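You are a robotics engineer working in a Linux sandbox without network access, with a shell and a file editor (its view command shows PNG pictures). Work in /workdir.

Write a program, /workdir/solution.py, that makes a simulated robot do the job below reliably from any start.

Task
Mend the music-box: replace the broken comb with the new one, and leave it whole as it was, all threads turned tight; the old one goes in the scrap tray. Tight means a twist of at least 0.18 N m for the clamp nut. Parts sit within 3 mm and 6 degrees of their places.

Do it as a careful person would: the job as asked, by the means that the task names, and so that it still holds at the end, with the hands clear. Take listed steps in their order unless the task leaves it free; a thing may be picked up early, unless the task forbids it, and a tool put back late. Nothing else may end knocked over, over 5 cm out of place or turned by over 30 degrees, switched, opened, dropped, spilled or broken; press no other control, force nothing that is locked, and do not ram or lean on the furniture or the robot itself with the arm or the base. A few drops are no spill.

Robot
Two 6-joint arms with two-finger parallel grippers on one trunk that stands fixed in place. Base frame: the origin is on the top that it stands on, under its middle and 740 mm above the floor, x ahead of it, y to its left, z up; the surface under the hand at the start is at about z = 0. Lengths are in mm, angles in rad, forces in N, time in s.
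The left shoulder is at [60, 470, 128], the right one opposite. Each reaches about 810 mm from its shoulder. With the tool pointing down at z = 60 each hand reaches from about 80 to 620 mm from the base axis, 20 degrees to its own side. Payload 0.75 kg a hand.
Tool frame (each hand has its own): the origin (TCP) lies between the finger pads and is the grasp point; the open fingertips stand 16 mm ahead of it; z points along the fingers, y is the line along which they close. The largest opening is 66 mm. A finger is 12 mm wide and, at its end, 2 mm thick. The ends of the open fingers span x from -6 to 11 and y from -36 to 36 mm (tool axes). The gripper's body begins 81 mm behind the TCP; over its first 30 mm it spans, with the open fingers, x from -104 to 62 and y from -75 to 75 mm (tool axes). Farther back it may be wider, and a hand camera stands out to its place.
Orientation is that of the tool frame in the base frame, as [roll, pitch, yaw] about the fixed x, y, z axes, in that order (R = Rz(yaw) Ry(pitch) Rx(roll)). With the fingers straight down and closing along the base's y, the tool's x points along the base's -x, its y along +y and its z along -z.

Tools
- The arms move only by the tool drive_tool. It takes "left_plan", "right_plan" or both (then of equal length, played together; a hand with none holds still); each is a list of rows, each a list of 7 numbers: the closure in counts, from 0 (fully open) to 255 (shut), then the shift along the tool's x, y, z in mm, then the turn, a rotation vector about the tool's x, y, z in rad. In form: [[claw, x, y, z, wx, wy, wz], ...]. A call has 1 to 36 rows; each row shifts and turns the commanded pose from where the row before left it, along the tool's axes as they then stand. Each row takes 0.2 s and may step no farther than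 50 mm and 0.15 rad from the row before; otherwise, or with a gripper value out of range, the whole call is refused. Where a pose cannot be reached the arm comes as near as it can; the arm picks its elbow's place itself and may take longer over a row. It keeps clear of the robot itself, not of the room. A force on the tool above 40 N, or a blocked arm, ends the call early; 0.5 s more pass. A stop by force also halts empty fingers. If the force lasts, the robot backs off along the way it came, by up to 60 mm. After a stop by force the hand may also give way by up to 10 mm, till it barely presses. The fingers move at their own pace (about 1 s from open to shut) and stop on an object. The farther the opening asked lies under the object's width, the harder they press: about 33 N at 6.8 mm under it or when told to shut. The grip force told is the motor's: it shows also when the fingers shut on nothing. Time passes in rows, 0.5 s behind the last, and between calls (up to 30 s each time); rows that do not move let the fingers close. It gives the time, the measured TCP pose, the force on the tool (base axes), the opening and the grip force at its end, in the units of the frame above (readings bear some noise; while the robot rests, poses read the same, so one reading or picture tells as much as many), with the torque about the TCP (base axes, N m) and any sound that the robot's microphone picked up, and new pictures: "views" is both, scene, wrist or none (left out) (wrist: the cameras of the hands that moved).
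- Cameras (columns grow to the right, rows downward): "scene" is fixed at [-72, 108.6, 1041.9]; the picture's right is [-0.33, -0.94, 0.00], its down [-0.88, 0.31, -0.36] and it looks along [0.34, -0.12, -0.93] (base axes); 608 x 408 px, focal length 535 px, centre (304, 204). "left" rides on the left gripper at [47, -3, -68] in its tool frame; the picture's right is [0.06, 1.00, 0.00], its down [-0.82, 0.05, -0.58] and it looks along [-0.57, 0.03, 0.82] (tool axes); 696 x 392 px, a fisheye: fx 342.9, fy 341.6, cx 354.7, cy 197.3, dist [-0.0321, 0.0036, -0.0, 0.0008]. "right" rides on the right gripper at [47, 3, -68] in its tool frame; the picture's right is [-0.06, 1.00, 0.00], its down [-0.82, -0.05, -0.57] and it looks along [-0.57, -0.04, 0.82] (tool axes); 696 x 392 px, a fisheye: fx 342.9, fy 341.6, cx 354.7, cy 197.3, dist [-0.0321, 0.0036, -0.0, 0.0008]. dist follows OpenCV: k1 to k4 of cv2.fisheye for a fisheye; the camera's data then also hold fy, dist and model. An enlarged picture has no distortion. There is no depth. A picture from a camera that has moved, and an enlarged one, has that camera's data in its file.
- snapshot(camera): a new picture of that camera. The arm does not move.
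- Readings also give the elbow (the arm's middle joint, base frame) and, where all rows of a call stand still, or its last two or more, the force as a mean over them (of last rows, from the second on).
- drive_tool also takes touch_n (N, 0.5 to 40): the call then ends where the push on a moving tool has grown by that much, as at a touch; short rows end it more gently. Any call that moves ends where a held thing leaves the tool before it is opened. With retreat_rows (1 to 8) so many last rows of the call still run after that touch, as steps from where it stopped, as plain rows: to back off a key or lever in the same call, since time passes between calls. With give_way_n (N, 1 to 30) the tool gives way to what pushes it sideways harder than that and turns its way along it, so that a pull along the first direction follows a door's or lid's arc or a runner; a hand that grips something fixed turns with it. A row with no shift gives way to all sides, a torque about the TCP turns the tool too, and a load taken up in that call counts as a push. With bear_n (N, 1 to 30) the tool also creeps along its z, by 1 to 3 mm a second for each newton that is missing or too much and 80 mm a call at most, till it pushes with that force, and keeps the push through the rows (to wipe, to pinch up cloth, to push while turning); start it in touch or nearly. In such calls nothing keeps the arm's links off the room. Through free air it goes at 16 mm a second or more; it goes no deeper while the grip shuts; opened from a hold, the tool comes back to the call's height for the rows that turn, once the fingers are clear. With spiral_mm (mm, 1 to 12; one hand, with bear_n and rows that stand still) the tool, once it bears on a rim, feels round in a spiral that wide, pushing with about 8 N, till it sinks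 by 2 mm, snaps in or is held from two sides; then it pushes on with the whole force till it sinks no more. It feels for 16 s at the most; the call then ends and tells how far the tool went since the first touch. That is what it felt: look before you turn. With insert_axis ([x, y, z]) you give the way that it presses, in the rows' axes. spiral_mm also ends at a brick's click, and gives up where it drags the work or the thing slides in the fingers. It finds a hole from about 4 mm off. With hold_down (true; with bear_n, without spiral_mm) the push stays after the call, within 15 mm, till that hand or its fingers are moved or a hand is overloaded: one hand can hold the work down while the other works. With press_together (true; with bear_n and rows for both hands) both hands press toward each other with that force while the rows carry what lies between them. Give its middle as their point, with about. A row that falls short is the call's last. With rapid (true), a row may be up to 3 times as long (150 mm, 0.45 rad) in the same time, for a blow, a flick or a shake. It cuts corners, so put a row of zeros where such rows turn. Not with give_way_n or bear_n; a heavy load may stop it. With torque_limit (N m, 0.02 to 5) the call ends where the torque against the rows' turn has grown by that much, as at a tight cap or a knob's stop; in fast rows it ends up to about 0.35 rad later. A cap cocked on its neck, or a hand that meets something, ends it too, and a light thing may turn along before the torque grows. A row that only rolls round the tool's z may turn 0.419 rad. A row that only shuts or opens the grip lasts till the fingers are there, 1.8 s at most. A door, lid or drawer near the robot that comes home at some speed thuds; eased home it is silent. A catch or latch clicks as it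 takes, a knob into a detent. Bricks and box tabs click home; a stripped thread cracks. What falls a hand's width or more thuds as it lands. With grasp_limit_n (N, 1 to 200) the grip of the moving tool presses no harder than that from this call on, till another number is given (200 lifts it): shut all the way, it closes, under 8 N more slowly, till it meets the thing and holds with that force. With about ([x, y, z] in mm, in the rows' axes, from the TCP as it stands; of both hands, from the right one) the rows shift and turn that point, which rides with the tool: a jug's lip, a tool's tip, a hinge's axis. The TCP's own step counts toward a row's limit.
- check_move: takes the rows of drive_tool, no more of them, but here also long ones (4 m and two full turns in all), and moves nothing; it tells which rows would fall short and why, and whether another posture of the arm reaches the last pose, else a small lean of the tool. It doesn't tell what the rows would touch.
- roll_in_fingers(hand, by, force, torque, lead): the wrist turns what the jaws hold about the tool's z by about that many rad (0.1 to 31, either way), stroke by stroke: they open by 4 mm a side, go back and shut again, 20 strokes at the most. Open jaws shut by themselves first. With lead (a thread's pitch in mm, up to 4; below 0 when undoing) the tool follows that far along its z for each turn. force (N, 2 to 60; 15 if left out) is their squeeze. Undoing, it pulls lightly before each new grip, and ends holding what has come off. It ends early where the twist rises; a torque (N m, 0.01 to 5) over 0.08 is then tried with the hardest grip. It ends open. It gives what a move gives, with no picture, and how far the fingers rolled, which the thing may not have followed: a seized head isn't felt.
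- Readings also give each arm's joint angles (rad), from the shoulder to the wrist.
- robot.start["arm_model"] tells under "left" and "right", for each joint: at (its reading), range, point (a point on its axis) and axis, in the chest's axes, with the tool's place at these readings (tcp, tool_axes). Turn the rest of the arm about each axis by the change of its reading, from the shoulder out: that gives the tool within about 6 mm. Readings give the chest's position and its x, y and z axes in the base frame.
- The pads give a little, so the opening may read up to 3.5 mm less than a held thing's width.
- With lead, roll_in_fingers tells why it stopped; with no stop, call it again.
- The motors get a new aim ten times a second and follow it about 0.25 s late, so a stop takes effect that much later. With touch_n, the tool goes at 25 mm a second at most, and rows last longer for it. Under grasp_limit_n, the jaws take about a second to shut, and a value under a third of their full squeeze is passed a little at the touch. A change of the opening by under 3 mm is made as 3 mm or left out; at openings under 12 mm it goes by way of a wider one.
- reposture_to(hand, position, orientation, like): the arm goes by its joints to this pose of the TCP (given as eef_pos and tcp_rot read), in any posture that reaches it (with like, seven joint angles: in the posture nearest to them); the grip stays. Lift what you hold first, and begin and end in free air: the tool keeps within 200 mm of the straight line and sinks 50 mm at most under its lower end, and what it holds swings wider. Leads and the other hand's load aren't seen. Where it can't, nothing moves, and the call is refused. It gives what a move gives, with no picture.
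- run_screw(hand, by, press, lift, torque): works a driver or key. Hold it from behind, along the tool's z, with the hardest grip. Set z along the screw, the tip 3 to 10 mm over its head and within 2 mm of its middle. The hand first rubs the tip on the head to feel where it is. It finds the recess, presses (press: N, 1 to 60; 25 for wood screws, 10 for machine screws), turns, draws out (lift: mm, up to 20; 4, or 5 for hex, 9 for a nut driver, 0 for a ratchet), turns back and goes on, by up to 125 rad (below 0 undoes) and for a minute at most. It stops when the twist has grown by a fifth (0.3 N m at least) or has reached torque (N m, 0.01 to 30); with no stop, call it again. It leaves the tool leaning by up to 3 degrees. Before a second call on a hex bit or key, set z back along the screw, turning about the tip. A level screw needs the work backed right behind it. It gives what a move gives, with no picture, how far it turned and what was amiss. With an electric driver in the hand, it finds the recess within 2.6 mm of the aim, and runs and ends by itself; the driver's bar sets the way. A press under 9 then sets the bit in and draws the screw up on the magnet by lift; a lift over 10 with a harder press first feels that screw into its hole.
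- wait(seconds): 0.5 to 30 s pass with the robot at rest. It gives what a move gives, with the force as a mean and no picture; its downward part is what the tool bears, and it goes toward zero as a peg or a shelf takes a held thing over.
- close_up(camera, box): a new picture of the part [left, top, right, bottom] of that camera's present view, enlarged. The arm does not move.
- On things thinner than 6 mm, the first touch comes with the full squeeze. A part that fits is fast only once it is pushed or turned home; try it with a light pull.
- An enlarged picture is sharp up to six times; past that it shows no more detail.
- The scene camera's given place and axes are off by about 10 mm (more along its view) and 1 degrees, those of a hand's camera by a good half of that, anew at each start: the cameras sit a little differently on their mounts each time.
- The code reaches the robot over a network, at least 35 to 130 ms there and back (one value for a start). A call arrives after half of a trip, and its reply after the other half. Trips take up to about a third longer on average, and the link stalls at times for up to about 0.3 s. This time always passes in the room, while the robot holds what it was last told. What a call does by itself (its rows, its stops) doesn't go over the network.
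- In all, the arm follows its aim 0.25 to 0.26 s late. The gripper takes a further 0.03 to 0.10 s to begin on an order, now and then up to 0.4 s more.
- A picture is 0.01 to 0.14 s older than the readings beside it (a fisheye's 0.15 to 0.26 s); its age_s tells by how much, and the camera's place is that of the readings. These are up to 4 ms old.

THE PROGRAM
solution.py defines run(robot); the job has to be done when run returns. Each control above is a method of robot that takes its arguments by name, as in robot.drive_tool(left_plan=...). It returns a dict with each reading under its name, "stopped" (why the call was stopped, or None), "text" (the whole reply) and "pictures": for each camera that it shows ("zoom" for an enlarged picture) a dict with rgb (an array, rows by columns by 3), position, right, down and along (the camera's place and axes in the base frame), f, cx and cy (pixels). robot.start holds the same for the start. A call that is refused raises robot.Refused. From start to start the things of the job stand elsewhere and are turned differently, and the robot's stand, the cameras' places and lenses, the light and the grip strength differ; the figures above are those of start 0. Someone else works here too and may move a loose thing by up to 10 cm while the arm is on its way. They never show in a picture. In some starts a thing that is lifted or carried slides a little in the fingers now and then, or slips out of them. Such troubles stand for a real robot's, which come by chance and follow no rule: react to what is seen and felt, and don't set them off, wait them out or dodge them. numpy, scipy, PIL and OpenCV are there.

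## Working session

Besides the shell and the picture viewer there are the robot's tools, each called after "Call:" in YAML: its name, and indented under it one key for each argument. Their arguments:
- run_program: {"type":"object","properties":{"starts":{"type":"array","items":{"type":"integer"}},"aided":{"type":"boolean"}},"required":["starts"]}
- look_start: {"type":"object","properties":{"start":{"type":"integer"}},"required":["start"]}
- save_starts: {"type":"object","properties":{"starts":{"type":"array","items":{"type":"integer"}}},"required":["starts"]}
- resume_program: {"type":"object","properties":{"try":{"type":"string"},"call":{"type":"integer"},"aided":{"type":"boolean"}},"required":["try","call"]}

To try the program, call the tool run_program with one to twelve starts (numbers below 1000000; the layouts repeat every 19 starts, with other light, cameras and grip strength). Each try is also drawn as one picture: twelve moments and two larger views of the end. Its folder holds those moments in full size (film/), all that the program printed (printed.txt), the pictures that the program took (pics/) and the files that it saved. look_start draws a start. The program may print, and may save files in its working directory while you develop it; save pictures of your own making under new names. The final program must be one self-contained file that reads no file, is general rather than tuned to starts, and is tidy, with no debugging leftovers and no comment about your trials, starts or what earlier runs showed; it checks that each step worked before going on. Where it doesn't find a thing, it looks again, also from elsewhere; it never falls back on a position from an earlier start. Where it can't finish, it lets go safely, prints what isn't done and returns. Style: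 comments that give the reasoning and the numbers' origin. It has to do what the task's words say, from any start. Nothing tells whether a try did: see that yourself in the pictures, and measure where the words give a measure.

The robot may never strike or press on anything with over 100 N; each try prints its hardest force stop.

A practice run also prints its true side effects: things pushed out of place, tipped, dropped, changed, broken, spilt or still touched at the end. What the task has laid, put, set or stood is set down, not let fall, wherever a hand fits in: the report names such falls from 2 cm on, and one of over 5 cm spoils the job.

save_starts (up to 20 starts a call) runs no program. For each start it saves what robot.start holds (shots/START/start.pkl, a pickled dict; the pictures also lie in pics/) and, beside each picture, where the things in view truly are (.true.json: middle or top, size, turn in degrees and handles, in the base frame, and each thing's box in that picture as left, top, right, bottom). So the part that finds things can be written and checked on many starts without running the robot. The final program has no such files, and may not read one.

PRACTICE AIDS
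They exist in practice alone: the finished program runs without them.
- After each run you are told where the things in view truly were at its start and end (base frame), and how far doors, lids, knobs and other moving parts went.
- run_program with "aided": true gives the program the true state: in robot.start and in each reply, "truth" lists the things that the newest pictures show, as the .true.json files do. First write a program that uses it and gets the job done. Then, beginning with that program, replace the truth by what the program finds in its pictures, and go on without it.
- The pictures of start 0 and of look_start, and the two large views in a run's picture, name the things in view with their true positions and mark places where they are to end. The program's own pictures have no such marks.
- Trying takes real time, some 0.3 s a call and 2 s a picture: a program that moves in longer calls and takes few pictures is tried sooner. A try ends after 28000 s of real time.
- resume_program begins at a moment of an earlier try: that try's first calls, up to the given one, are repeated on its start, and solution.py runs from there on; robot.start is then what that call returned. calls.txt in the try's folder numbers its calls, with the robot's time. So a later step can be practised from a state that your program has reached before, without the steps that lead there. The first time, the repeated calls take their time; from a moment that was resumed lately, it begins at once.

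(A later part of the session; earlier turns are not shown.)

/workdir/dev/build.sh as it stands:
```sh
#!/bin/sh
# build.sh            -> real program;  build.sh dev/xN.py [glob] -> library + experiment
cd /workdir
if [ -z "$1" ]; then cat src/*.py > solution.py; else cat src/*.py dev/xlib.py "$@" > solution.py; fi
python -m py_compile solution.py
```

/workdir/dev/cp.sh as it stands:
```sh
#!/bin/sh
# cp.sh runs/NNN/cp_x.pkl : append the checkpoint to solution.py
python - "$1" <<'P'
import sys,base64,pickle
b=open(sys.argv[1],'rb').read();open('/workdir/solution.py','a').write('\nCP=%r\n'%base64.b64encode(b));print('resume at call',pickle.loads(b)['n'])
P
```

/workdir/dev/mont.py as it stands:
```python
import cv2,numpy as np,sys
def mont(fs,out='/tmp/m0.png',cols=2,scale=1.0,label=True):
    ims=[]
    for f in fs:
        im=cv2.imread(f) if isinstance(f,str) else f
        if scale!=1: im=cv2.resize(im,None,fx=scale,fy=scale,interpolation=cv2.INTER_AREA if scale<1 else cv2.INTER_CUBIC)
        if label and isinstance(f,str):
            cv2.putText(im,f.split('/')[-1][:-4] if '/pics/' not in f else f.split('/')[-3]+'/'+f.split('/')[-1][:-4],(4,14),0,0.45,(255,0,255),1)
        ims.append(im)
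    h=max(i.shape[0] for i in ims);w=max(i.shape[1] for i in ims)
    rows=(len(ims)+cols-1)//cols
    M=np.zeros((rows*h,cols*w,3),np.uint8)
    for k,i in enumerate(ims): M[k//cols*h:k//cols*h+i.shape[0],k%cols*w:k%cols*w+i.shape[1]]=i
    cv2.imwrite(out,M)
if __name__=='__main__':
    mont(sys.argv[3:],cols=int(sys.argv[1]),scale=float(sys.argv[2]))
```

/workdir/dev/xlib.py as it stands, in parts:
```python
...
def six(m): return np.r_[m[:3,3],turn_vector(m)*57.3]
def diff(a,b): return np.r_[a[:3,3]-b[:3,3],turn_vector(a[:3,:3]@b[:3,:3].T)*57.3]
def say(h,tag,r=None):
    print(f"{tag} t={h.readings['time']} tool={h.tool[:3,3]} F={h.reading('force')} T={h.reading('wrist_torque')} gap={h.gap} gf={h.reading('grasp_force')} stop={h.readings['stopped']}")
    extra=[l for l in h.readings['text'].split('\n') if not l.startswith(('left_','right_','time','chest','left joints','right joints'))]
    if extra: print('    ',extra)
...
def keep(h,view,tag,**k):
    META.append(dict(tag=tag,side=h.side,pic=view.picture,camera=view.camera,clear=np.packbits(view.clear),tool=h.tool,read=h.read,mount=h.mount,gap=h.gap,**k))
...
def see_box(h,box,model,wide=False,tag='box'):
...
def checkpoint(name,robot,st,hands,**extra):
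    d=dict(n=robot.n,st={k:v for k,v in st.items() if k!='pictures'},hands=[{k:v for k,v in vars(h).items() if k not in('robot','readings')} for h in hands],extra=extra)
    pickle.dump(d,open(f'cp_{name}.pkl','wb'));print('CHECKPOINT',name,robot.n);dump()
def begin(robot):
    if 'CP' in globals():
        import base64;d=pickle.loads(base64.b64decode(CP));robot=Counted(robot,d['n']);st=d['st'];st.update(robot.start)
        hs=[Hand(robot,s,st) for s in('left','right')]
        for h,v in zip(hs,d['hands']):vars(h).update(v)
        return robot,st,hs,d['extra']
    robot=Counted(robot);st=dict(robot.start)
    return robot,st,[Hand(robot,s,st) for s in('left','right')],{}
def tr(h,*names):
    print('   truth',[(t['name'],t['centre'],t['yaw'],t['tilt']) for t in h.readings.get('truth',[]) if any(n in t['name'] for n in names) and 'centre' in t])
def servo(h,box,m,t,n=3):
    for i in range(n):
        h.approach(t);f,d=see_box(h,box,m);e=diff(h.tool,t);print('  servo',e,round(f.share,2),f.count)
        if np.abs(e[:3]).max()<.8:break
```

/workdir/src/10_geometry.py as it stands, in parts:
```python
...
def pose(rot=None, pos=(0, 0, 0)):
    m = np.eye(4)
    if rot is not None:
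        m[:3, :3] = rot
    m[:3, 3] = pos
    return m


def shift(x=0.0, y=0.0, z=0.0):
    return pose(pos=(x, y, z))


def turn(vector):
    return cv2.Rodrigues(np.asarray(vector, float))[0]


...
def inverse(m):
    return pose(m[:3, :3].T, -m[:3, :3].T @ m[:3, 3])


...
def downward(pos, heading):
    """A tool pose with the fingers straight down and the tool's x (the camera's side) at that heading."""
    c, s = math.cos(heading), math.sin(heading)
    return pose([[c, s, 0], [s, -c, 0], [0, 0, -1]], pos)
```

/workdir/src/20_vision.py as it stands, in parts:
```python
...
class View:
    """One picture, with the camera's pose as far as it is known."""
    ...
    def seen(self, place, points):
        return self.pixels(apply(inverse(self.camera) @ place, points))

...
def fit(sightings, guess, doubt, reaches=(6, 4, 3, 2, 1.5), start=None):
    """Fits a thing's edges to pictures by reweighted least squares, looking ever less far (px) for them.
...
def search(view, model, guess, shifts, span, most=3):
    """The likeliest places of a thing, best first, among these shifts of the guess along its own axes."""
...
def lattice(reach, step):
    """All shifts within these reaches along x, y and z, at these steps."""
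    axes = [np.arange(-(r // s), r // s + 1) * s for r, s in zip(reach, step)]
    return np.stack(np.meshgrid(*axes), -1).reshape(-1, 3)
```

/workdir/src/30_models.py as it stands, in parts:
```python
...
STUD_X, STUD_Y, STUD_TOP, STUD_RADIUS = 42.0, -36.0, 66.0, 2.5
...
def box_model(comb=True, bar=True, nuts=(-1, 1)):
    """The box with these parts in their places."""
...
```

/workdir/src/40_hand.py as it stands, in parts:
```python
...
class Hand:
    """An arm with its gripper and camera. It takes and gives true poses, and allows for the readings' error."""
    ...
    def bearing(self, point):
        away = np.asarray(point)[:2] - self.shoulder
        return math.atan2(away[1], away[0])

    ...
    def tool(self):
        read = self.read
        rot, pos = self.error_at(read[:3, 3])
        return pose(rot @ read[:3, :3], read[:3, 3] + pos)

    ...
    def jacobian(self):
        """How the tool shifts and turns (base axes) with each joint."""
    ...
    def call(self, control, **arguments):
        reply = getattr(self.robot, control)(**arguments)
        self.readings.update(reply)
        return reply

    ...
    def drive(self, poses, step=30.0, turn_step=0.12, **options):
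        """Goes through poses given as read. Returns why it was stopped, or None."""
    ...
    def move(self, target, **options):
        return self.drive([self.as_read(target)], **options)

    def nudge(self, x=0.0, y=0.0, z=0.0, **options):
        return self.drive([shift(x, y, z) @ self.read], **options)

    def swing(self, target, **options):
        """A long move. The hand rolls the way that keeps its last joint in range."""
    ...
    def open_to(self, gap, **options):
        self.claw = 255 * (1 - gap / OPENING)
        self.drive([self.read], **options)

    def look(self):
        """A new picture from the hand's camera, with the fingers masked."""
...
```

```bash
cd /workdir; cat runs/011_start8/printed.txt | cut -c1-190 | head -70
```

```text
cal 0.9539473684210527 145 [-3.98 -1.83 -2.34  0.61  0.01  0.44]
first 0.9144981412639405 246 [  2.41 -10.58  -1.26  -3.55   0.71  -0.37]
  servo [ 2.75 -1.21 -3.25 -0.35 -0.12  0.61] 0.85 214
  servo [-0.32 -1.63 -0.15  0.16  0.18  0.  ] 0.9 239
  servo [ 0.31  2.37  1.2  -0.01 -0.23 -0.23] 0.89 240
at nut t=22.9 tool=[223.28 -43.03  81.1 ] F=[0.5 0.9 5. ] T=[-0.36  0.02  0.01] gap=40.6 gf=0.2 stop=None
CHECKPOINT nut 18
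[1.18 0.4  0.   1.51 0.07 1.24 1.26] -1.3134480987504025
rolled t=24.1 tool=[222.38 -43.02  80.4 ] F=[-1.9 -5.5  1.4] T=[ 0.15 -0.08 -0.03] gap=40.6 gf=0.1 stop=None
[1.18 0.4  0.   1.51 0.07 1.23 2.14]
shut t=25.3 tool=[221.98 -43.32  79.6 ] F=[-1.  -3.8  1.9] T=[ 0.15  0.11 -0.01] gap=23.6 gf=32.1 stop=None
turn t=27.1 tool=[222.49 -47.83  79.5 ] F=[-2.4 -8.7  6. ] T=[-0.18 -0.12 -0.07] gap=23.6 gf=31.7 stop=None
   truth [('clamp nut', [231.0, 38.0, 67.0], -95.0, 0), ('clamp nut', [224.0, -46.0, 67.0], 22.0, 0)]
turn t=29.0 tool=[226.21 -45.24  79.6 ] F=[ 2.2 -1.2  1.5] T=[-0.58  0.04  0.04] gap=23.6 gf=32.3 stop=None
   truth [('clamp nut', [231.0, 38.0, 67.0], -95.0, 0), ('clamp nut', [224.0, -46.0, 68.0], 142.0, 0)]
pull t=30.8 tool=[226.11 -45.24  79.7 ] F=[-1.8 -7.2 -9.7] T=[ 0.53 -0.24 -0.03] gap=23.6 gf=31.4 stop=None
   truth [('clamp nut', [231.0, 38.0, 67.0], -95.0, 0), ('clamp nut', [224.0, -46.0, 68.0], 142.0, 0)]
back t=35.7 tool=[221.98 -43.62  79.3 ] F=[1.3 3.6 4.2] T=[-0.34  0.05  0.07] gap=37.5 gf=0.1 stop=None
shut t=36.9 tool=[221.87 -43.22  79.1 ] F=[2.1 5.1 4.2] T=[-0.4   0.07  0.07] gap=23.6 gf=31.5 stop=None
turn t=38.7 tool=[222.29 -47.83  79.  ] F=[-2.2 -8.7  4.2] T=[-0.09 -0.11 -0.07] gap=23.6 gf=32.2 stop=None
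   truth [('clamp nut', [231.0, 38.0, 67.0], -95.0, 0), ('clamp nut', [224.0, -46.0, 68.0], -99.0, 0)]
turn t=40.6 tool=[226.21 -45.24  79.3 ] F=[1.5 1.1 0.6] T=[-0.51  0.12 -0.08] gap=23.6 gf=32.0 stop=None
   truth [('clamp nut', [231.0, 38.0, 67.0], -95.0, 0), ('clamp nut', [224.0, -46.0, 68.0], 21.0, 0)]
pull t=42.5 tool=[225.91 -45.74  79.4 ] F=[  0.2  -4.4 -13.9] T=[ 0.52 -0.18 -0.1 ] gap=23.6 gf=32.1 stop=None
   truth [('clamp nut', [230.0, 38.0, 67.0], -95.0, 0), ('clamp nut', [224.0, -46.0, 68.0], 21.0, 0)]
back t=47.4 tool=[223.19 -45.63  78.7 ] F=[-0.8 -3.4 -1.8] T=[ 0.2  -0.18  0.02] gap=37.5 gf=0.2 stop=None
shut t=48.4 tool=[223.09 -45.43  78.7 ] F=[1.6 1.5 1.2] T=[-0.16  0.08  0.04] gap=23.6 gf=32.1 stop=None
turn t=50.2 tool=[222.89 -46.33  78.7 ] F=[ -4.3 -10.8  -0.2] T=[ 0.27 -0.29 -0.06] gap=23.6 gf=31.7 stop=None
   truth [('clamp nut', [230.0, 38.0, 67.0], -95.0, 0), ('clamp nut', [224.0, -46.0, 69.0], 140.0, 0)]
turn t=52.2 tool=[224.   -45.93  78.9 ] F=[-2.9 -4.8 -0.2] T=[-0.39 -0.07  0.04] gap=23.6 gf=32.1 stop=None
   truth [('clamp nut', [230.0, 38.0, 67.0], -95.0, 0), ('clamp nut', [224.0, -46.0, 69.0], -100.0, 0)]
pull t=53.7 tool=[224.   -46.03  79.  ] F=[ -3.5  -5.9 -13.9] T=[ 0.43 -0.24 -0.08] gap=23.6 gf=31.9 stop=None
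   truth [('clamp nut', [230.0, 38.0, 67.0], -95.0, 0), ('clamp nut', [224.0, -46.0, 69.0], -100.0, 0)]
back t=58.8 tool=[222.38 -45.03  78.5 ] F=[-2.5 -5.6 -1.6] T=[ 0.29 -0.16 -0.05] gap=37.5 gf=0.0 stop=None
shut t=60.0 tool=[222.68 -45.03  78.6 ] F=[-1.4 -5.6 -0.7] T=[ 0.41 -0.14 -0.03] gap=23.6 gf=32.1 stop=None
turn t=62.0 tool=[222.99 -46.73  78.8 ] F=[-0.6 -3.6  0.6] T=[ 0.02 -0.11 -0.07] gap=23.6 gf=31.8 stop=None
   truth [('clamp nut', [230.0, 38.0, 67.0], -95.0, 0), ('clamp nut', [224.0, -46.0, 69.0], 19.0, 0)]
turn t=63.9 tool=[224.2  -45.93  78.9 ] F=[-1.7 -5.4  0. ] T=[-0.29  0.07 -0.06] gap=23.6 gf=31.6 stop=None
   truth [('clamp nut', [230.0, 38.0, 67.0], -95.0, 0), ('clamp nut', [224.0, -46.0, 70.0], 139.0, 0)]
pull t=65.5 tool=[223.7  -46.93  78.9 ] F=[ -2.5  -5.6 -12.6] T=[ 0.48 -0.08 -0.1 ] gap=23.6 gf=31.8 stop=None
   truth [('clamp nut', [230.0, 37.0, 67.0], -94.0, 0), ('clamp nut', [223.0, -47.0, 70.0], 139.0, 0)]
back t=70.7 tool=[223.39 -44.83  78.4 ] F=[-0.9 -1.3 -1.4] T=[ 0.28 -0.07 -0.06] gap=37.5 gf=0.1 stop=None
shut t=71.9 tool=[222.08 -45.73  78.7 ] F=[-1.5 -4.2  0.7] T=[ 0.19 -0.06  0.02] gap=23.6 gf=31.9 stop=None
turn t=73.7 tool=[222.29 -47.93  78.7 ] F=[-2.8 -7.1  1.1] T=[ 0.18 -0.14 -0.08] gap=23.6 gf=31.9 stop=None
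   truth [('clamp nut', [230.0, 37.0, 67.0], -94.0, 0), ('clamp nut', [223.0, -47.0, 70.0], -103.0, 0)]
turn t=75.7 tool=[224.2  -46.63  79.1 ] F=[-2.  -4.4  0.3] T=[-0.37 -0.08  0.  ] gap=23.6 gf=32.4 stop=None
   truth [('clamp nut', [230.0, 37.0, 67.0], -94.0, 0), ('clamp nut', [223.0, -47.0, 70.0], 18.0, 0)]
pull t=77.4 tool=[224.1  -46.83  79.2 ] F=[ -3.2  -8.7 -14.5] T=[ 0.43 -0.13 -0.02] gap=23.6 gf=31.9 stop=None
   truth [('clamp nut', [230.0, 36.0, 67.0], -94.0, 0), ('clamp nut', [223.0, -47.0, 70.0], 18.0, 0)]
back t=82.5 tool=[223.09 -45.63  79.2 ] F=[-1.9 -4.4 -4.1] T=[ 0.32 -0.2  -0.02] gap=37.5 gf=0.1 stop=None
shut t=83.5 tool=[222.08 -45.62  79.1 ] F=[ 0.2  0.5 -0.5] T=[-0.05  0.16  0.  ] gap=23.6 gf=32.4 stop=None
turn t=85.3 tool=[221.99 -48.23  79.3 ] F=[1.8 3.5 3.4] T=[-0.39  0.07 -0.05] gap=23.6 gf=32.0 stop=None
   truth [('clamp nut', [230.0, 36.0, 67.0], -94.0, 0), ('clamp nut', [223.0, -47.0, 71.0], 137.0, 0)]
turn t=87.4 tool=[224.4  -47.14  79.4 ] F=[ 1.   2.2 -0.6] T=[-0.43  0.05  0.01] gap=23.6 gf=31.8 stop=None
   truth [('clamp nut', [230.0, 36.0, 67.0], -94.0, 0), ('clamp nut', [223.0, -47.0, 71.0], -103.0, 0)]
pull t=88.9 tool=[224.2  -47.63  79.5 ] F=[ -3.5 -10.3 -17. ] T=[ 0.38 -0.18 -0.08] gap=23.6 gf=31.8 stop=None
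   truth [('clamp nut', [229.0, 36.0, 67.0], -94.0, 0), ('clamp nut', [223.0, -48.0, 71.0], -103.0, 0)]
back t=94.1 tool=[223.59 -45.43  80.2 ] F=[ 1.1  3.2 -1.3] T=[-0.06  0.1   0.  ] gap=37.5 gf=0.1 stop=None
shut t=95.1 tool=[221.48 -45.82  80.4 ] F=[0.8 1.6 0.1] T=[-0.16  0.14 -0.01] gap=23.6 gf=32.0 stop=None
turn t=96.9 tool=[221.69 -49.13  80.  ] F=[0.1 1.3 3.3] T=[-0.37  0.02 -0.03] gap=23.6 gf=31.8 stop=None
   truth [('clamp nut', [229.0, 36.0, 67.0], -94.0, 0), ('clamp nut', [223.0, -48.0, 71.0], 14.0, 0)]
turn t=98.8 tool=[224.61 -47.54  80.5 ] F=[-0.9 -3.9 -0.2] T=[-0.52  0.07  0.01] gap=23.6 gf=31.3 stop=None
   truth [('clamp nut', [229.0, 36.0, 67.0], -94.0, 0), ('clamp nut', [223.0, -48.0, 72.0], 135.0, 0)]
pull t=100.6 tool=[224.21 -48.64  80.6 ] F=[ -3.7  -6.4 -14.8] T=[ 0.45 -0.14 -0.03] gap=23.6 gf=32.1 stop=None
   truth [('clamp nut', [229.0, 35.0, 67.0], -94.0, 0), ('clamp nut', [223.0, -49.0, 72.0], 135.0, 0)]
back t=105.5 tool=[223.49 -45.33  81.2 ] F=[ 1.7  2.5 -0.7] T=[ 0.01  0.11 -0.01] gap=37.5 gf=0.1 stop=None
shut t=106.7 tool=[220.27 -45.42  81.2 ] F=[ 0.1  4.1 -0.1] T=[-0.28  0.13 -0.01] gap=23.6 gf=32.0 stop=None
turn t=108.5 tool=[220.09 -52.43  81.5 ] F=[ -6.8 -16.9  -0.8] T=[ 0.19 -0.16 -0.13] gap=23.2 gf=31.8 stop=None
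   truth [('clamp nut', [229.0, 35.0, 67.0], -94.0, 0), ('clamp nut', [223.0, -49.0, 72.0], -113.0, 0)]
turn t=110.5 tool=[226.52 -48.74  81.5 ] F=[-1.6 -7.8  0.1] T=[-0.45 -0.07  0.01] gap=23.2 gf=31.5 stop=None
```

```bash
cd /workdir
cat >> dev/xlib.py <<'E'
def roll(h,a,rise=0,step=.4,**k):
    n=max(1,math.ceil(abs(a)/step))
    return h.call('drive_tool',**{h.side+'_plan':[[round(h.claw),0,0,-rise/n,0,0,-a/n]]*n},**k)['stopped']
def see_nut(v,guess,reach=(4,4,6)):
    f=max((fit([(v,nut_edges)],guess,[5,5,8,.003,.003,1e-4],(4,3,2,1.5),p) for _,p in search(v,nut_edges,guess,lattice(reach,(.7,.7,1.5)),2,2)),key=lambda f:f.score)
    return f
def zoom(h,place,point,w,tag='zoom'):
    v=View(h.readings['pictures'][h.side],h.tool@h.mount);u=v.seen(place,np.array([point]))[0]
    b=[int(max(0,u[0]-w)),int(max(0,u[1]-w*.6)),int(min(695,u[0]+w)),int(min(391,u[1]+w*.6))]
    z=h.call('close_up',camera=h.side,box=b)['pictures']['zoom'];h.readings['pictures'][h.side]=v.picture
    cam=v.camera@pose(View(v.picture).camera[:3,:3].T@View(z).camera[:3,:3]);zv=View(z,cam);keep(h,zv,tag,place=place);return zv
E
cat > dev/x3.py <<'E'
def run(robot):
    robot,st,(L,R),X=begin(robot);box=X['box'];h=R
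    at=lambda x,z,a:box@downward([x,STUD_Y,z],a)
    m=box_model(nuts=(-1,))
    h.swing(at(42,115,-math.pi/2));f,d=see_box(h,box,m,True);print(f.share,d)
    servo(h,box,m,at(42,101,-math.pi/2),6);v=h.look();f=see_nut(v,box@shift(42,-36,66));print('nut',f.share,six(inverse(box)@f.place))
    h.nudge(z=-15,step=5);say(h,'at nut')
    for i in range(14):
        h.open_to(0);say(h,'shut')
        roll(h,1.57,rise=.25);say(h,'turn');tr(h,'nut')
        z0=h.tool[2,3];h.nudge(z=8,step=2);say(h,'pull');keep(h,h.look(),'pull');tr(h,'nut')
        if h.tool[2,3]-z0>1.2:break
        h.nudge(z=-7.7,step=4);h.open_to(34)
        if i%2:roll(h,-3.14)
    h.nudge(z=8);say(h,'lifted');keep(h,h.look(),'off');tr(h,'nut');checkpoint('off',robot,st,[L,R],box=box)
    h.swing(at(42,115,-math.pi/2));v=h.look();keep(h,v,'off')
    h.swing(at(104,115,0));f,d=see_box(h,box,m,True);print(f.share,d);zoom(h,box,[42,-36,60],60)
    h.move(at(104,62,0));say(h,'hover');h.nudge(z=-25,step=3,touch_n=7);say(h,'down');tr(h,'nut');h.open_to(38);h.nudge(z=50);f,d=see_box(h,box,m);tr(h,'nut')
    h.move(at(60,100,0));f,d=see_box(h,box,m);zoom(h,box,[42,-36,60],60)
    checkpoint('parked',robot,st,[L,R],box=box)
E
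dev/build.sh dev/x3.py; dev/cp.sh runs/011_start8/cp_off.pkl
```

```text
resume at call 111
```

Call:
resume_program:
  try: "011_start8"
  call: 111
  aided: true

```text
start 8: the program ran to its end; ended at 172 s after 35 calls; force stops 0; side effects: none; picture: runs/012_start8/film.png
truly, at the start (base frame, mm): musical box middle [263.0, -7.0, 40.0], turned -95.0 degrees; new comb middle [190.0, -283.0, 5.0], turned -45.0 degrees; clamp bar middle [227.0, -4.0, 56.0], turned -95.0 degrees; clamp nut middle [231.0, 38.0, 67.0], turned -95.0 degrees; clamp nut middle [224.0, -46.0, 67.0], turned -95.0 degrees; broken comb middle [249.0, -5.0, 47.0], turned -95.0 degrees; scrap tray inside top [319.0, 322.0, 4.0], turned -65.0 degrees; leaflet middle [547.0, -37.0, 133.0], turned -90.0 degrees; scrap tray middle [319.0, 322.0, 13.0], turned -65.0 degrees
truly, at the end (base frame, mm): musical box middle [261.0, -11.0, 40.0], turned -94.0 degrees; new comb middle [190.0, -283.0, 5.0], turned -45.0 degrees; clamp bar middle [225.0, -8.0, 56.0], turned -94.0 degrees; clamp nut middle [228.0, 34.0, 67.0], turned -94.0 degrees; clamp nut middle [217.0, -107.0, 33.0], turned -28.0 degrees; broken comb middle [246.0, -10.0, 47.0], turned -94.0 degrees; scrap tray inside top [319.0, 322.0, 4.0], turned -65.0 degrees; scrap tray middle [319.0, 322.0, 13.0], turned -65.0 degrees; leaflet middle [547.0, -37.0, 133.0], turned -90.0 degrees
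0.9137254901960784 [ 3.62 -2.28  0.74 -0.09  0.05  0.74]
  servo [ 2.67  0.52 13.96  1.6  -0.88  0.25] 0.9 234
  servo [ 0.56  0.46  3.42  0.03 -0.19  0.32] 0.91 223
  servo [-0.31  0.05 -2.04  0.09  0.43  0.02] 0.88 210
  servo [ 2.09 -0.43  1.2  -0.13 -0.02  0.18] 0.89 213
  servo [-2.05  1.26  0.9   0.22 -0.18 -0.18] 0.91 222
  servo [-0.23 -0.18 -0.19 -0.14  0.14  0.01] 0.89 211
nut 0.8636363636363636 [ 41.96 -35.8   66.65  -0.     0.01  -0.  ]
at nut t=151.3 tool=[223.65 -45.48  85.21] F=[0.6 0.5 4.5] T=[-0.35  0.06  0.04] gap=38.4 gf=0.0 stop=None
shut t=152.5 tool=[223.04 -45.58  84.61] F=[ 0.6 -0.2  7.5] T=[-0.21 -0.02  0.05] gap=24.2 gf=31.8 stop=None
turn t=153.9 tool=[223.76 -46.59  84.81] F=[-3.1 -8.2  3.7] T=[-0.08  0.08  0.  ] gap=24.2 gf=32.5 stop=None
   truth [('clamp nut', [228.0, 34.0, 67.0], -94.0, 0), ('clamp nut', [222.0, -50.0, 73.0], -30.0, 1)]
pull t=155.5 tool=[223.76 -47.09  86.61] F=[-4.1 -7.9 -3.3] T=[ 0.38 -0.06 -0.05] gap=24.2 gf=31.9 stop=None
   truth [('clamp nut', [228.0, 34.0, 67.0], -94.0, 0), ('clamp nut', [222.0, -50.0, 75.0], -30.0, 1)]
lifted t=156.4 tool=[223.46 -47.79  89.71] F=[-0.8 -3.4 -4.7] T=[ 0.36 -0.08 -0.06] gap=24.2 gf=32.3 stop=None
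   truth [('clamp nut', [228.0, 34.0, 67.0], -94.0, 0), ('clamp nut', [222.0, -51.0, 78.0], -30.0, 1)]
CHECKPOINT off 133
0.8031496062992126 [ 0.07  1.31  0.46  0.21 -0.07 -0.02]
hover t=165.9 tool=[ 218.11 -104.58   72.56] F=[-0.3  1.6  3.9] T=[-0.29  0.07  0.02] gap=24.2 gf=32.1 stop=None
down t=168.4 tool=[ 218.72 -104.48   46.26] F=[-0.4  0.9  4.3] T=[-0.35  0.09  0.04] gap=24.2 gf=32.0 stop=None
   truth [('clamp nut', [228.0, 34.0, 67.0], -94.0, 0), ('clamp nut', [217.0, -107.0, 35.0], -29.0, 2)]
   truth [('clamp nut', [228.0, 34.0, 67.0], -94.0, 0), ('clamp nut', [217.0, -107.0, 33.0], -28.0, 0)]
CHECKPOINT parked 146
```

```bash
cd /workdir; cat runs/012_start8/printed.txt | cut -c1-150 | grep -v "^shut" | head -70; ls runs/012_start8/pics/*png | tail -8
```

```text
0.9137254901960784 [ 3.62 -2.28  0.74 -0.09  0.05  0.74]
  servo [ 2.67  0.52 13.96  1.6  -0.88  0.25] 0.9 234
  servo [ 0.56  0.46  3.42  0.03 -0.19  0.32] 0.91 223
  servo [-0.31  0.05 -2.04  0.09  0.43  0.02] 0.88 210
  servo [ 2.09 -0.43  1.2  -0.13 -0.02  0.18] 0.89 213
  servo [-2.05  1.26  0.9   0.22 -0.18 -0.18] 0.91 222
  servo [-0.23 -0.18 -0.19 -0.14  0.14  0.01] 0.89 211
nut 0.8636363636363636 [ 41.96 -35.8   66.65  -0.     0.01  -0.  ]
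at nut t=151.3 tool=[223.65 -45.48  85.21] F=[0.6 0.5 4.5] T=[-0.35  0.06  0.04] gap=38.4 gf=0.0 stop=None
turn t=153.9 tool=[223.76 -46.59  84.81] F=[-3.1 -8.2  3.7] T=[-0.08  0.08  0.  ] gap=24.2 gf=32.5 stop=None
   truth [('clamp nut', [228.0, 34.0, 67.0], -94.0, 0), ('clamp nut', [222.0, -50.0, 73.0], -30.0, 1)]
pull t=155.5 tool=[223.76 -47.09  86.61] F=[-4.1 -7.9 -3.3] T=[ 0.38 -0.06 -0.05] gap=24.2 gf=31.9 stop=None
   truth [('clamp nut', [228.0, 34.0, 67.0], -94.0, 0), ('clamp nut', [222.0, -50.0, 75.0], -30.0, 1)]
lifted t=156.4 tool=[223.46 -47.79  89.71] F=[-0.8 -3.4 -4.7] T=[ 0.36 -0.08 -0.06] gap=24.2 gf=32.3 stop=None
   truth [('clamp nut', [228.0, 34.0, 67.0], -94.0, 0), ('clamp nut', [222.0, -51.0, 78.0], -30.0, 1)]
CHECKPOINT off 133
0.8031496062992126 [ 0.07  1.31  0.46  0.21 -0.07 -0.02]
hover t=165.9 tool=[ 218.11 -104.58   72.56] F=[-0.3  1.6  3.9] T=[-0.29  0.07  0.02] gap=24.2 gf=32.1 stop=None
down t=168.4 tool=[ 218.72 -104.48   46.26] F=[-0.4  0.9  4.3] T=[-0.35  0.09  0.04] gap=24.2 gf=32.0 stop=None
   truth [('clamp nut', [228.0, 34.0, 67.0], -94.0, 0), ('clamp nut', [217.0, -107.0, 35.0], -29.0, 2)]
   truth [('clamp nut', [228.0, 34.0, 67.0], -94.0, 0), ('clamp nut', [217.0, -107.0, 33.0], -28.0, 0)]
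CHECKPOINT parked 146
runs/012_start8/pics/156_right.png
runs/012_start8/pics/158_right.png
runs/012_start8/pics/160_right.png
runs/012_start8/pics/163_right.png
runs/012_start8/pics/164_zoom.png
runs/012_start8/pics/169_right.png
runs/012_start8/pics/171_right.png
runs/012_start8/pics/172_zoom.png
```

```bash
cd /workdir; python dev/mont.py 2 1 runs/012_start8/pics/{156_right,158_right,163_right,164_zoom,171_right,172_zoom}.png
```

```text
(no output)
```

View /tmp/m0.png

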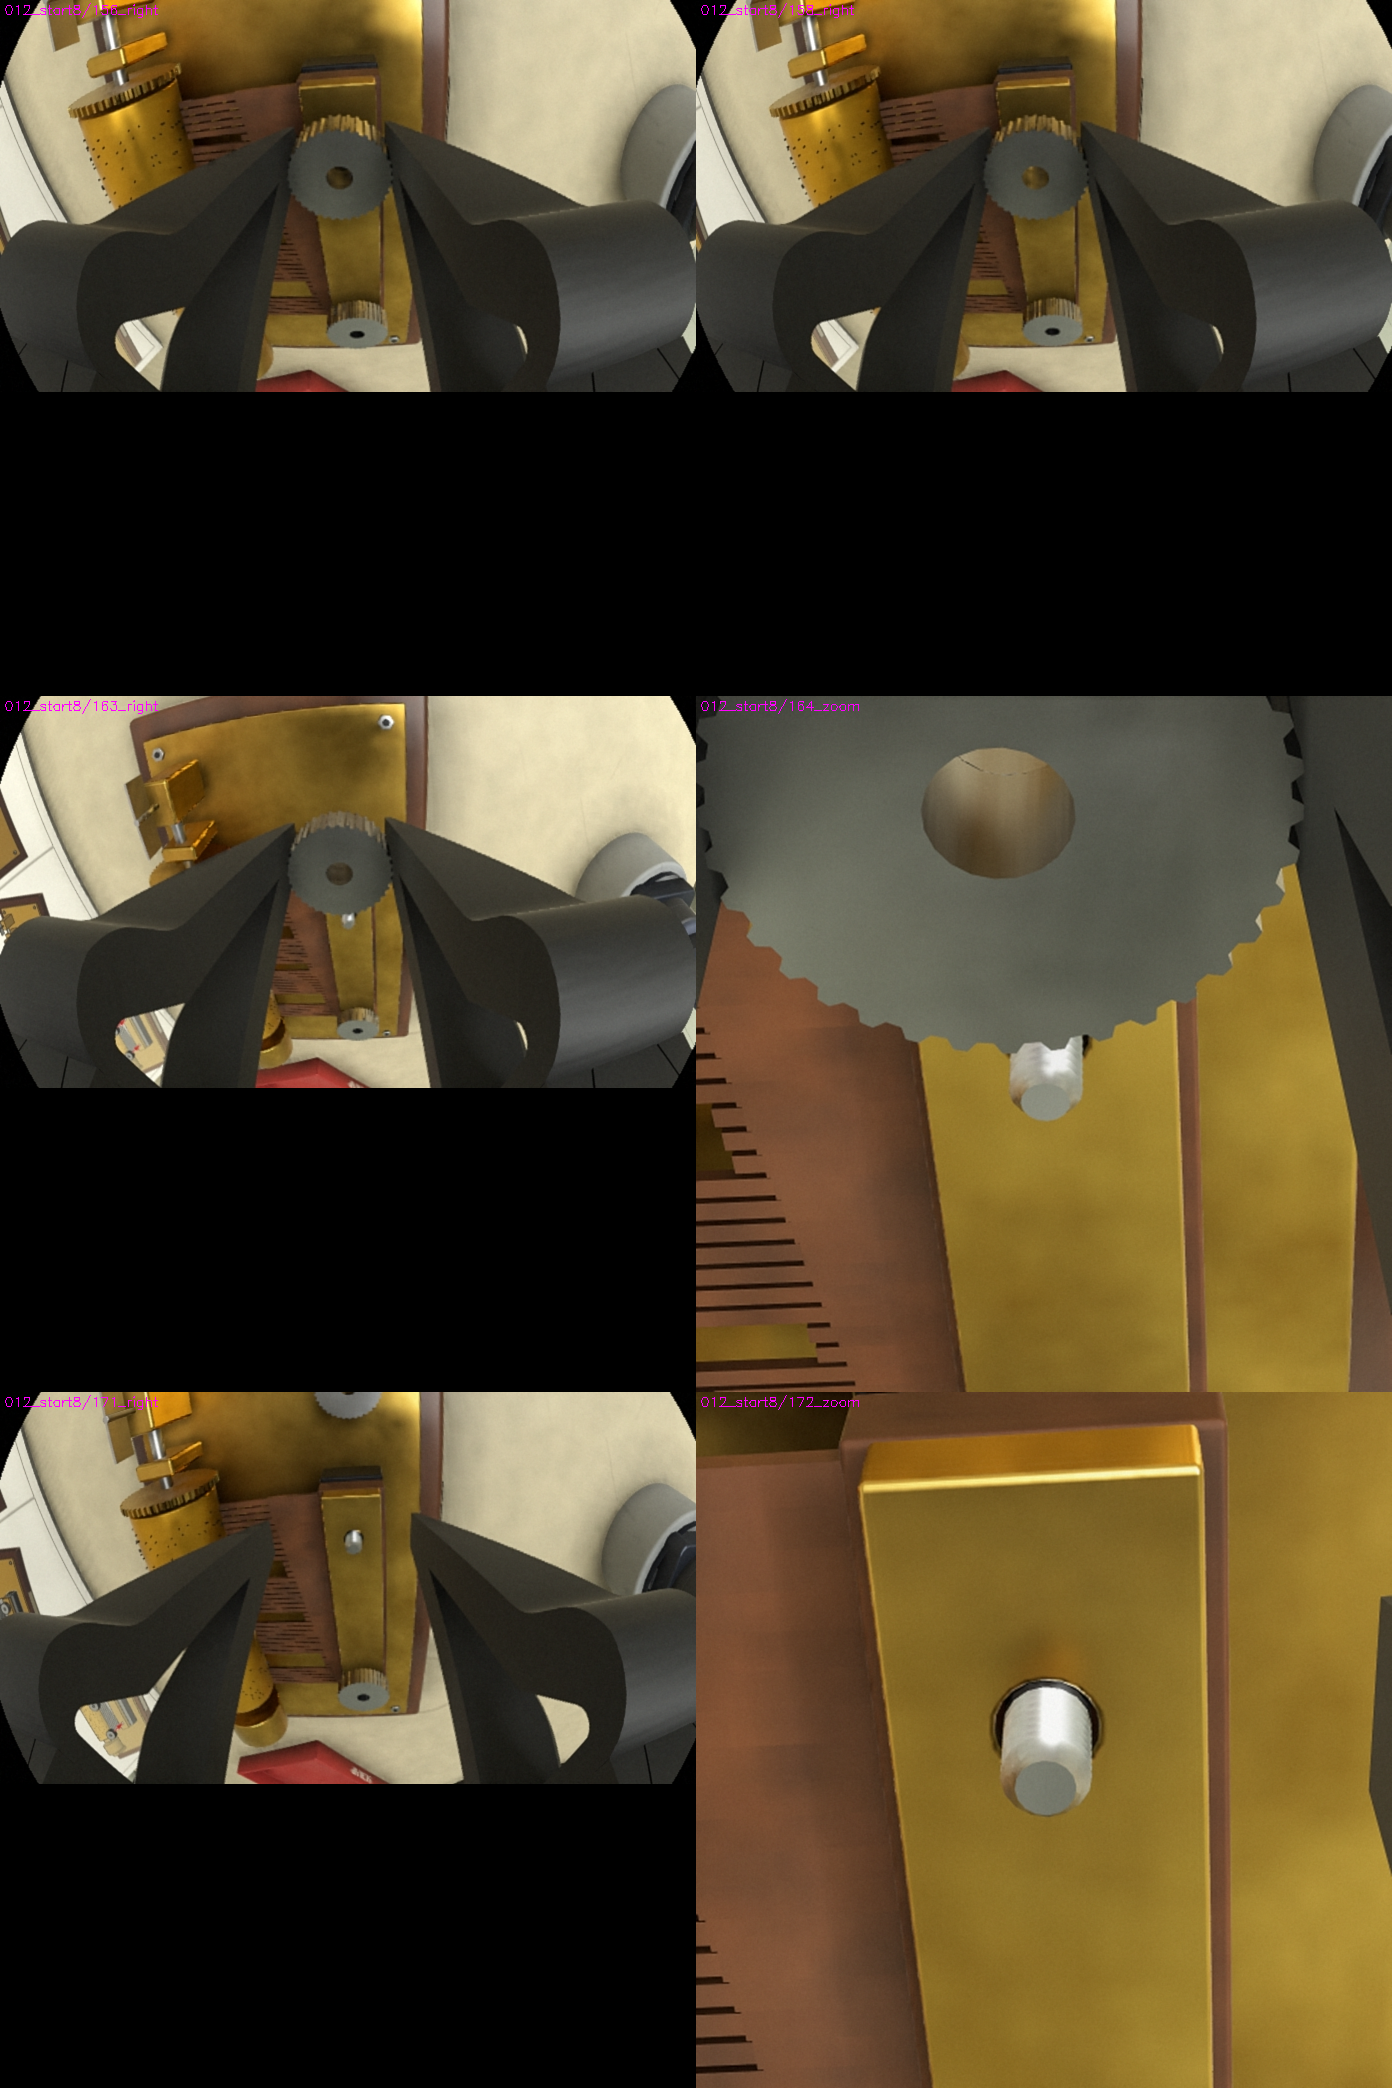

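```bash
cd /workdir
cat > dev/x4.py <<'E'
def run(robot):
    robot,st,(L,R),X=begin(robot);h=R
    L.swing(downward([300,380,250],math.pi))
    for p in([260,-60,130],[250,-300,130]):
        t=downward(p,math.pi+.8);h.swing(t);b=h.bearing(p);Rb=turn([0,0,-b])
        rng=np.random.default_rng(0)
        def pat(hs,amps,w):
            Jm=h.jacobian();e=h.read;out=[]
            for z,a in zip(hs,amps):
                v=Jm@(np.array(w)*a*1e-3);out.append(pose(turn(v[3:])@e[:3,:3],e[:3,3]+v[:3]+[0,0,z]))
            return h.drive(out+[e],step=50,turn_step=.15)
        alt=lambda a,b,n,rep=1:[x*(-1)**i for i,x in enumerate(np.geomspace(a,b,n)) for _ in range(rep)]
        H=[16,16,13,10,8,6.5,5,4,3,2,1.2,.5]
        for name,hs,amps,w in(('slowdown+tang',H,alt(26,6,12),[.8,0,0,1,0,1.6]),('tang x2',H+[0,0],alt(18,4,7,2),[.8,0,0,1,0,1.8]),('all',[0]*12,alt(26,6,12),[.8,1.3,-1,1,1,1.6]),('all+down',H,alt(26,6,12),[.8,1.3,-1,1,1,1.6])):
            E=[];F=[];G=[];e0=h.read
            for i in range(8):
                pat(hs,amps,w);d=diff(h.read,e0);E.append(np.r_[Rb@d[:3],Rb@d[3:]])
                h.nudge(z=-3,step=1.5);d=diff(h.read,e0);F.append(np.r_[Rb@d[:3],Rb@d[3:]])
                h.nudge(z=-6,step=1.5);d=diff(h.read,e0);G.append(np.r_[Rb@d[:3],Rb@d[3:]]);h.nudge(z=9)
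            for n,A in(('end',E),('-3',F),('-9',G)):A=np.array(A);print(p,name,n,'mean',A.mean(0),'sd',A.std(0))
E
dev/build.sh dev/x4.py
```

```text
(no output)
```

Call:
run_program:
  starts: [8,3]

```text
start 8: the program ran to its end; ended at 438 s after 259 calls; force stops 0; side effects: none; picture: runs/013_start8/film.png
truly, at the start (base frame, mm): musical box middle [263.0, -7.0, 40.0], turned -95.0 degrees; new comb middle [190.0, -283.0, 5.0], turned -45.0 degrees; clamp bar middle [227.0, -4.0, 56.0], turned -95.0 degrees; clamp nut middle [231.0, 38.0, 67.0], turned -95.0 degrees; clamp nut middle [224.0, -46.0, 67.0], turned -95.0 degrees; broken comb middle [249.0, -5.0, 47.0], turned -95.0 degrees; scrap tray inside top [319.0, 322.0, 4.0], turned -65.0 degrees; leaflet middle [547.0, -37.0, 133.0], turned -90.0 degrees; scrap tray middle [319.0, 322.0, 13.0], turned -65.0 degrees
truly, at the end (base frame, mm): musical box middle [263.0, -7.0, 40.0], turned -95.0 degrees; new comb middle [190.0, -283.0, 5.0], turned -45.0 degrees; clamp bar middle [227.0, -4.0, 56.0], turned -95.0 degrees; clamp nut middle [231.0, 38.0, 67.0], turned -95.0 degrees; clamp nut middle [224.0, -46.0, 67.0], turned -95.0 degrees; broken comb middle [249.0, -5.0, 47.0], turned -95.0 degrees; scrap tray inside top [319.0, 322.0, 4.0], turned -65.0 degrees; scrap tray middle [319.0, 322.0, 13.0], turned -65.0 degrees; leaflet middle [547.0, -37.0, 133.0], turned -90.0 degrees
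 0.2   0.46] sd [0.5  0.92 1.33 0.04 0.08 0.11]
[260, -60, 130] slowdown+tang -3 mean [ 2.03 -1.48 -7.2  -0.08  0.02  0.43] sd [0.43 0.86 1.34 0.07 0.14 0.13]
[260, -60, 130] slowdown+tang -9 mean [  1.89  -1.48 -11.33  -0.04  -0.12   0.42] sd [0.67 0.65 1.   0.03 0.08 0.15]
[260, -60, 130] tang x2 end mean [ 2.27  0.74  5.22 -0.02 -0.29 -0.25] sd [0.44 0.64 0.71 0.12 0.08 0.1 ]
[260, -60, 130] tang x2 -3 mean [ 2.56  0.75  3.92 -0.02 -0.44 -0.16] sd [0.67 0.58 0.53 0.11 0.1  0.14]
[260, -60, 130] tang x2 -9 mean [ 2.62  0.6  -0.19 -0.03 -0.68 -0.16] sd [0.55 0.46 0.66 0.08 0.08 0.16]
[260, -60, 130] all end mean [ 0.9  -0.77 -0.48 -0.11  0.28  0.23] sd [0.57 0.52 1.16 0.1  0.15 0.11]
[260, -60, 130] all -3 mean [ 0.95 -0.69 -0.96 -0.1   0.18  0.22] sd [0.37 0.59 1.61 0.1  0.2  0.11]
[260, -60, 130] all -9 mean [ 1.46 -0.79 -4.18 -0.12 -0.12  0.19] sd [0.61 0.63 1.93 0.11 0.19 0.12]
[260, -60, 130] all+down end mean [ 1.97 -0.72  4.95  0.13 -0.75  0.11] sd [0.47 0.62 1.52 0.06 0.24 0.13]
[260, -60, 130] all+down -3 mean [ 2.35 -0.68  3.55  0.13 -0.89  0.07] sd [0.33 0.53 1.74 0.08 0.24 0.15]
[260, -60, 130] all+down -9 mean [ 2.14 -0.56 -0.71  0.12 -1.05  0.06] sd [0.46 0.48 1.74 0.08 0.21 0.13]
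[250, -300, 130] slowdown+tang end mean [-1.11 -1.89  4.83  0.04 -0.84  0.16] sd [0.68 0.46 0.92 0.08 0.14 0.17]
[250, -300, 130] slowdown+tang -3 mean [-0.85 -1.82  2.93  0.05 -0.96  0.13] sd [0.45 0.52 0.54 0.07 0.13 0.17]
[250, -300, 130] slowdown+tang -9 mean [-0.5  -1.61 -3.15  0.02 -0.98  0.11] sd [0.61 0.5  0.77 0.05 0.13 0.2 ]
[250, -300, 130] tang x2 end mean [ 1.92  1.19  5.23  0.07 -0.67  0.09] sd [0.64 0.47 0.74 0.1  0.1  0.16]
[250, -300, 130] tang x2 -3 mean [ 2.19  0.97  3.13  0.08 -0.8   0.09] sd [0.67 0.39 0.35 0.1  0.06 0.13]
[250, -300, 130] tang x2 -9 mean [ 2.82  0.81 -2.5   0.06 -0.86  0.15] sd [0.44 0.34 0.46 0.13 0.09 0.13]
[250, -300, 130] all end mean [ 2.85 -0.25  3.9  -0.08 -0.62  0.05] sd [0.76 0.48 0.47 0.08 0.07 0.13]
[250, -300, 130] all -3 mean [ 4.07 -0.04  3.52 -0.09 -1.   -0.02] sd [0.52 0.51 0.61 0.09 0.15 0.08]
[250, -300, 130] all -9 mean [ 4.34  0.15 -1.48 -0.1  -1.23 -0.04] sd [0.56 0.39 0.53 0.08 0.11 0.09]
[250, -300, 130] all+down end mean [ 2.24  0.98  5.34  0.07 -0.71 -0.01] sd [0.54 0.51 0.51 0.09 0.15 0.17]
[250, -300, 130] all+down -3 mean [ 2.49  0.99  3.96  0.08 -0.75 -0.06] sd [0.63 0.43 0.61 0.1  0.13 0.14]
[250, -300, 130] all+down -9 mean [ 2.47  1.   -1.6   0.08 -0.76 -0.08] sd [0.66 0.44 0.65 0.09 0.11 0.15]

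start 3: the program ran to its end; ended at 426 s after 259 calls; force stops 0; side effects: none; picture: runs/013_start3/film.png
truly, at the start (base frame, mm): musical box middle [234.0, -164.0, 40.0], turned -76.0 degrees; new comb middle [270.0, -414.0, 5.0], turned 144.0 degrees; clamp bar middle [200.0, -173.0, 56.0], turned -76.0 degrees; clamp nut middle [189.0, -132.0, 67.0], turned -76.0 degrees; clamp nut middle [210.0, -214.0, 67.0], turned -76.0 degrees; broken comb middle [220.0, -168.0, 47.0], turned -76.0 degrees; scrap tray inside top [211.0, 210.0, 4.0], turned -58.0 degrees; leaflet middle [495.0, -82.0, 133.0], turned -88.0 degrees; scrap tray middle [211.0, 210.0, 13.0], turned -58.0 degrees
truly, at the end (base frame, mm): musical box middle [234.0, -164.0, 40.0], turned -76.0 degrees; new comb middle [270.0, -414.0, 5.0], turned 144.0 degrees; clamp bar middle [200.0, -173.0, 56.0], turned -76.0 degrees; clamp nut middle [189.0, -132.0, 67.0], turned -76.0 degrees; clamp nut middle [210.0, -214.0, 67.0], turned -76.0 degrees; broken comb middle [220.0, -168.0, 47.0], turned -76.0 degrees; scrap tray inside top [211.0, 210.0, 4.0], turned -58.0 degrees; scrap tray middle [211.0, 210.0, 13.0], turned -58.0 degrees; leaflet middle [495.0, -82.0, 133.0], turned -88.0 degrees
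-0.26 -0.07  0.15] sd [0.34 0.5  1.99 0.08 0.22 0.1 ]
[260, -60, 130] slowdown+tang -3 mean [ 3.82 -0.58 -2.53 -0.23 -0.21  0.11] sd [0.4  0.43 1.54 0.04 0.17 0.14]
[260, -60, 130] slowdown+tang -9 mean [ 4.56 -0.47 -6.56 -0.21 -0.54  0.13] sd [0.34 0.36 1.05 0.05 0.07 0.11]
[260, -60, 130] tang x2 end mean [ 1.58  0.38  3.29  0.12 -0.44 -0.28] sd [0.31 0.44 0.81 0.1  0.09 0.17]
[260, -60, 130] tang x2 -3 mean [ 1.51  0.22  2.2   0.09 -0.54 -0.27] sd [0.38 0.4  0.9  0.07 0.04 0.16]
[260, -60, 130] tang x2 -9 mean [ 1.8   0.2  -1.63  0.09 -0.83 -0.21] sd [0.38 0.39 0.78 0.07 0.06 0.13]
[260, -60, 130] all end mean [ 1.34 -0.5   0.14 -0.14  0.08 -0.05] sd [0.43 0.44 0.85 0.04 0.1  0.09]
[260, -60, 130] all -3 mean [ 1.68 -0.5  -0.88 -0.16 -0.13 -0.06] sd [0.29 0.52 0.61 0.06 0.15 0.09]
[260, -60, 130] all -9 mean [ 1.89 -0.43 -3.56 -0.15 -0.39 -0.02] sd [0.4  0.51 1.04 0.05 0.12 0.06]
[260, -60, 130] all+down end mean [ 2.22 -0.24 10.14  0.06 -0.98  0.13] sd [0.6  0.44 1.01 0.08 0.19 0.06]
[260, -60, 130] all+down -3 mean [ 2.41 -0.12  8.51  0.03 -1.15  0.08] sd [0.39 0.38 0.81 0.09 0.16 0.09]
[260, -60, 130] all+down -9 mean [ 2.21 -0.2   4.    0.03 -1.31  0.07] sd [0.3  0.4  0.63 0.08 0.11 0.09]
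[250, -300, 130] slowdown+tang end mean [-1.09 -1.49  1.92  0.2  -0.25 -0.  ] sd [0.45 0.47 0.7  0.05 0.11 0.12]
[250, -300, 130] slowdown+tang -3 mean [-0.88 -1.29 -0.21  0.22 -0.38 -0.  ] sd [0.41 0.29 0.51 0.06 0.09 0.08]
[250, -300, 130] slowdown+tang -9 mean [-0.58 -1.26 -6.34  0.2  -0.39 -0.05] sd [0.86 0.3  0.42 0.04 0.07 0.08]
[250, -300, 130] tang x2 end mean [ 2.75  1.83  6.68  0.11 -0.91 -0.35] sd [0.55 0.71 0.44 0.09 0.08 0.09]
[250, -300, 130] tang x2 -3 mean [ 2.81  1.64  4.46  0.09 -0.98 -0.27] sd [0.5  0.7  0.22 0.13 0.09 0.14]
[250, -300, 130] tang x2 -9 mean [ 3.09  1.53 -1.49  0.09 -1.03 -0.27] sd [0.55 0.63 0.42 0.13 0.12 0.11]
[250, -300, 130] all end mean [ 1.13 -1.01  2.56 -0.15 -0.38  0.06] sd [0.57 0.52 0.48 0.05 0.1  0.13]
[250, -300, 130] all -3 mean [ 1.71 -0.94  2.41 -0.15 -0.56  0.06] sd [0.57 0.56 0.41 0.05 0.14 0.14]
[250, -300, 130] all -9 mean [ 2.28 -0.83 -2.4  -0.17 -0.82  0.01] sd [0.56 0.5  0.41 0.09 0.11 0.11]
[250, -300, 130] all+down end mean [ 2.62  1.09  6.52  0.06 -0.89 -0.09] sd [0.53 0.41 0.58 0.12 0.13 0.08]
[250, -300, 130] all+down -3 mean [ 2.49  1.16  4.34  0.04 -1.02 -0.14] sd [0.63 0.35 0.53 0.1  0.08 0.09]
[250, -300, 130] all+down -9 mean [ 2.95  1.32 -1.46  0.05 -1.09 -0.18] sd [0.49 0.33 0.48 0.07 0.08 0.08]
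```

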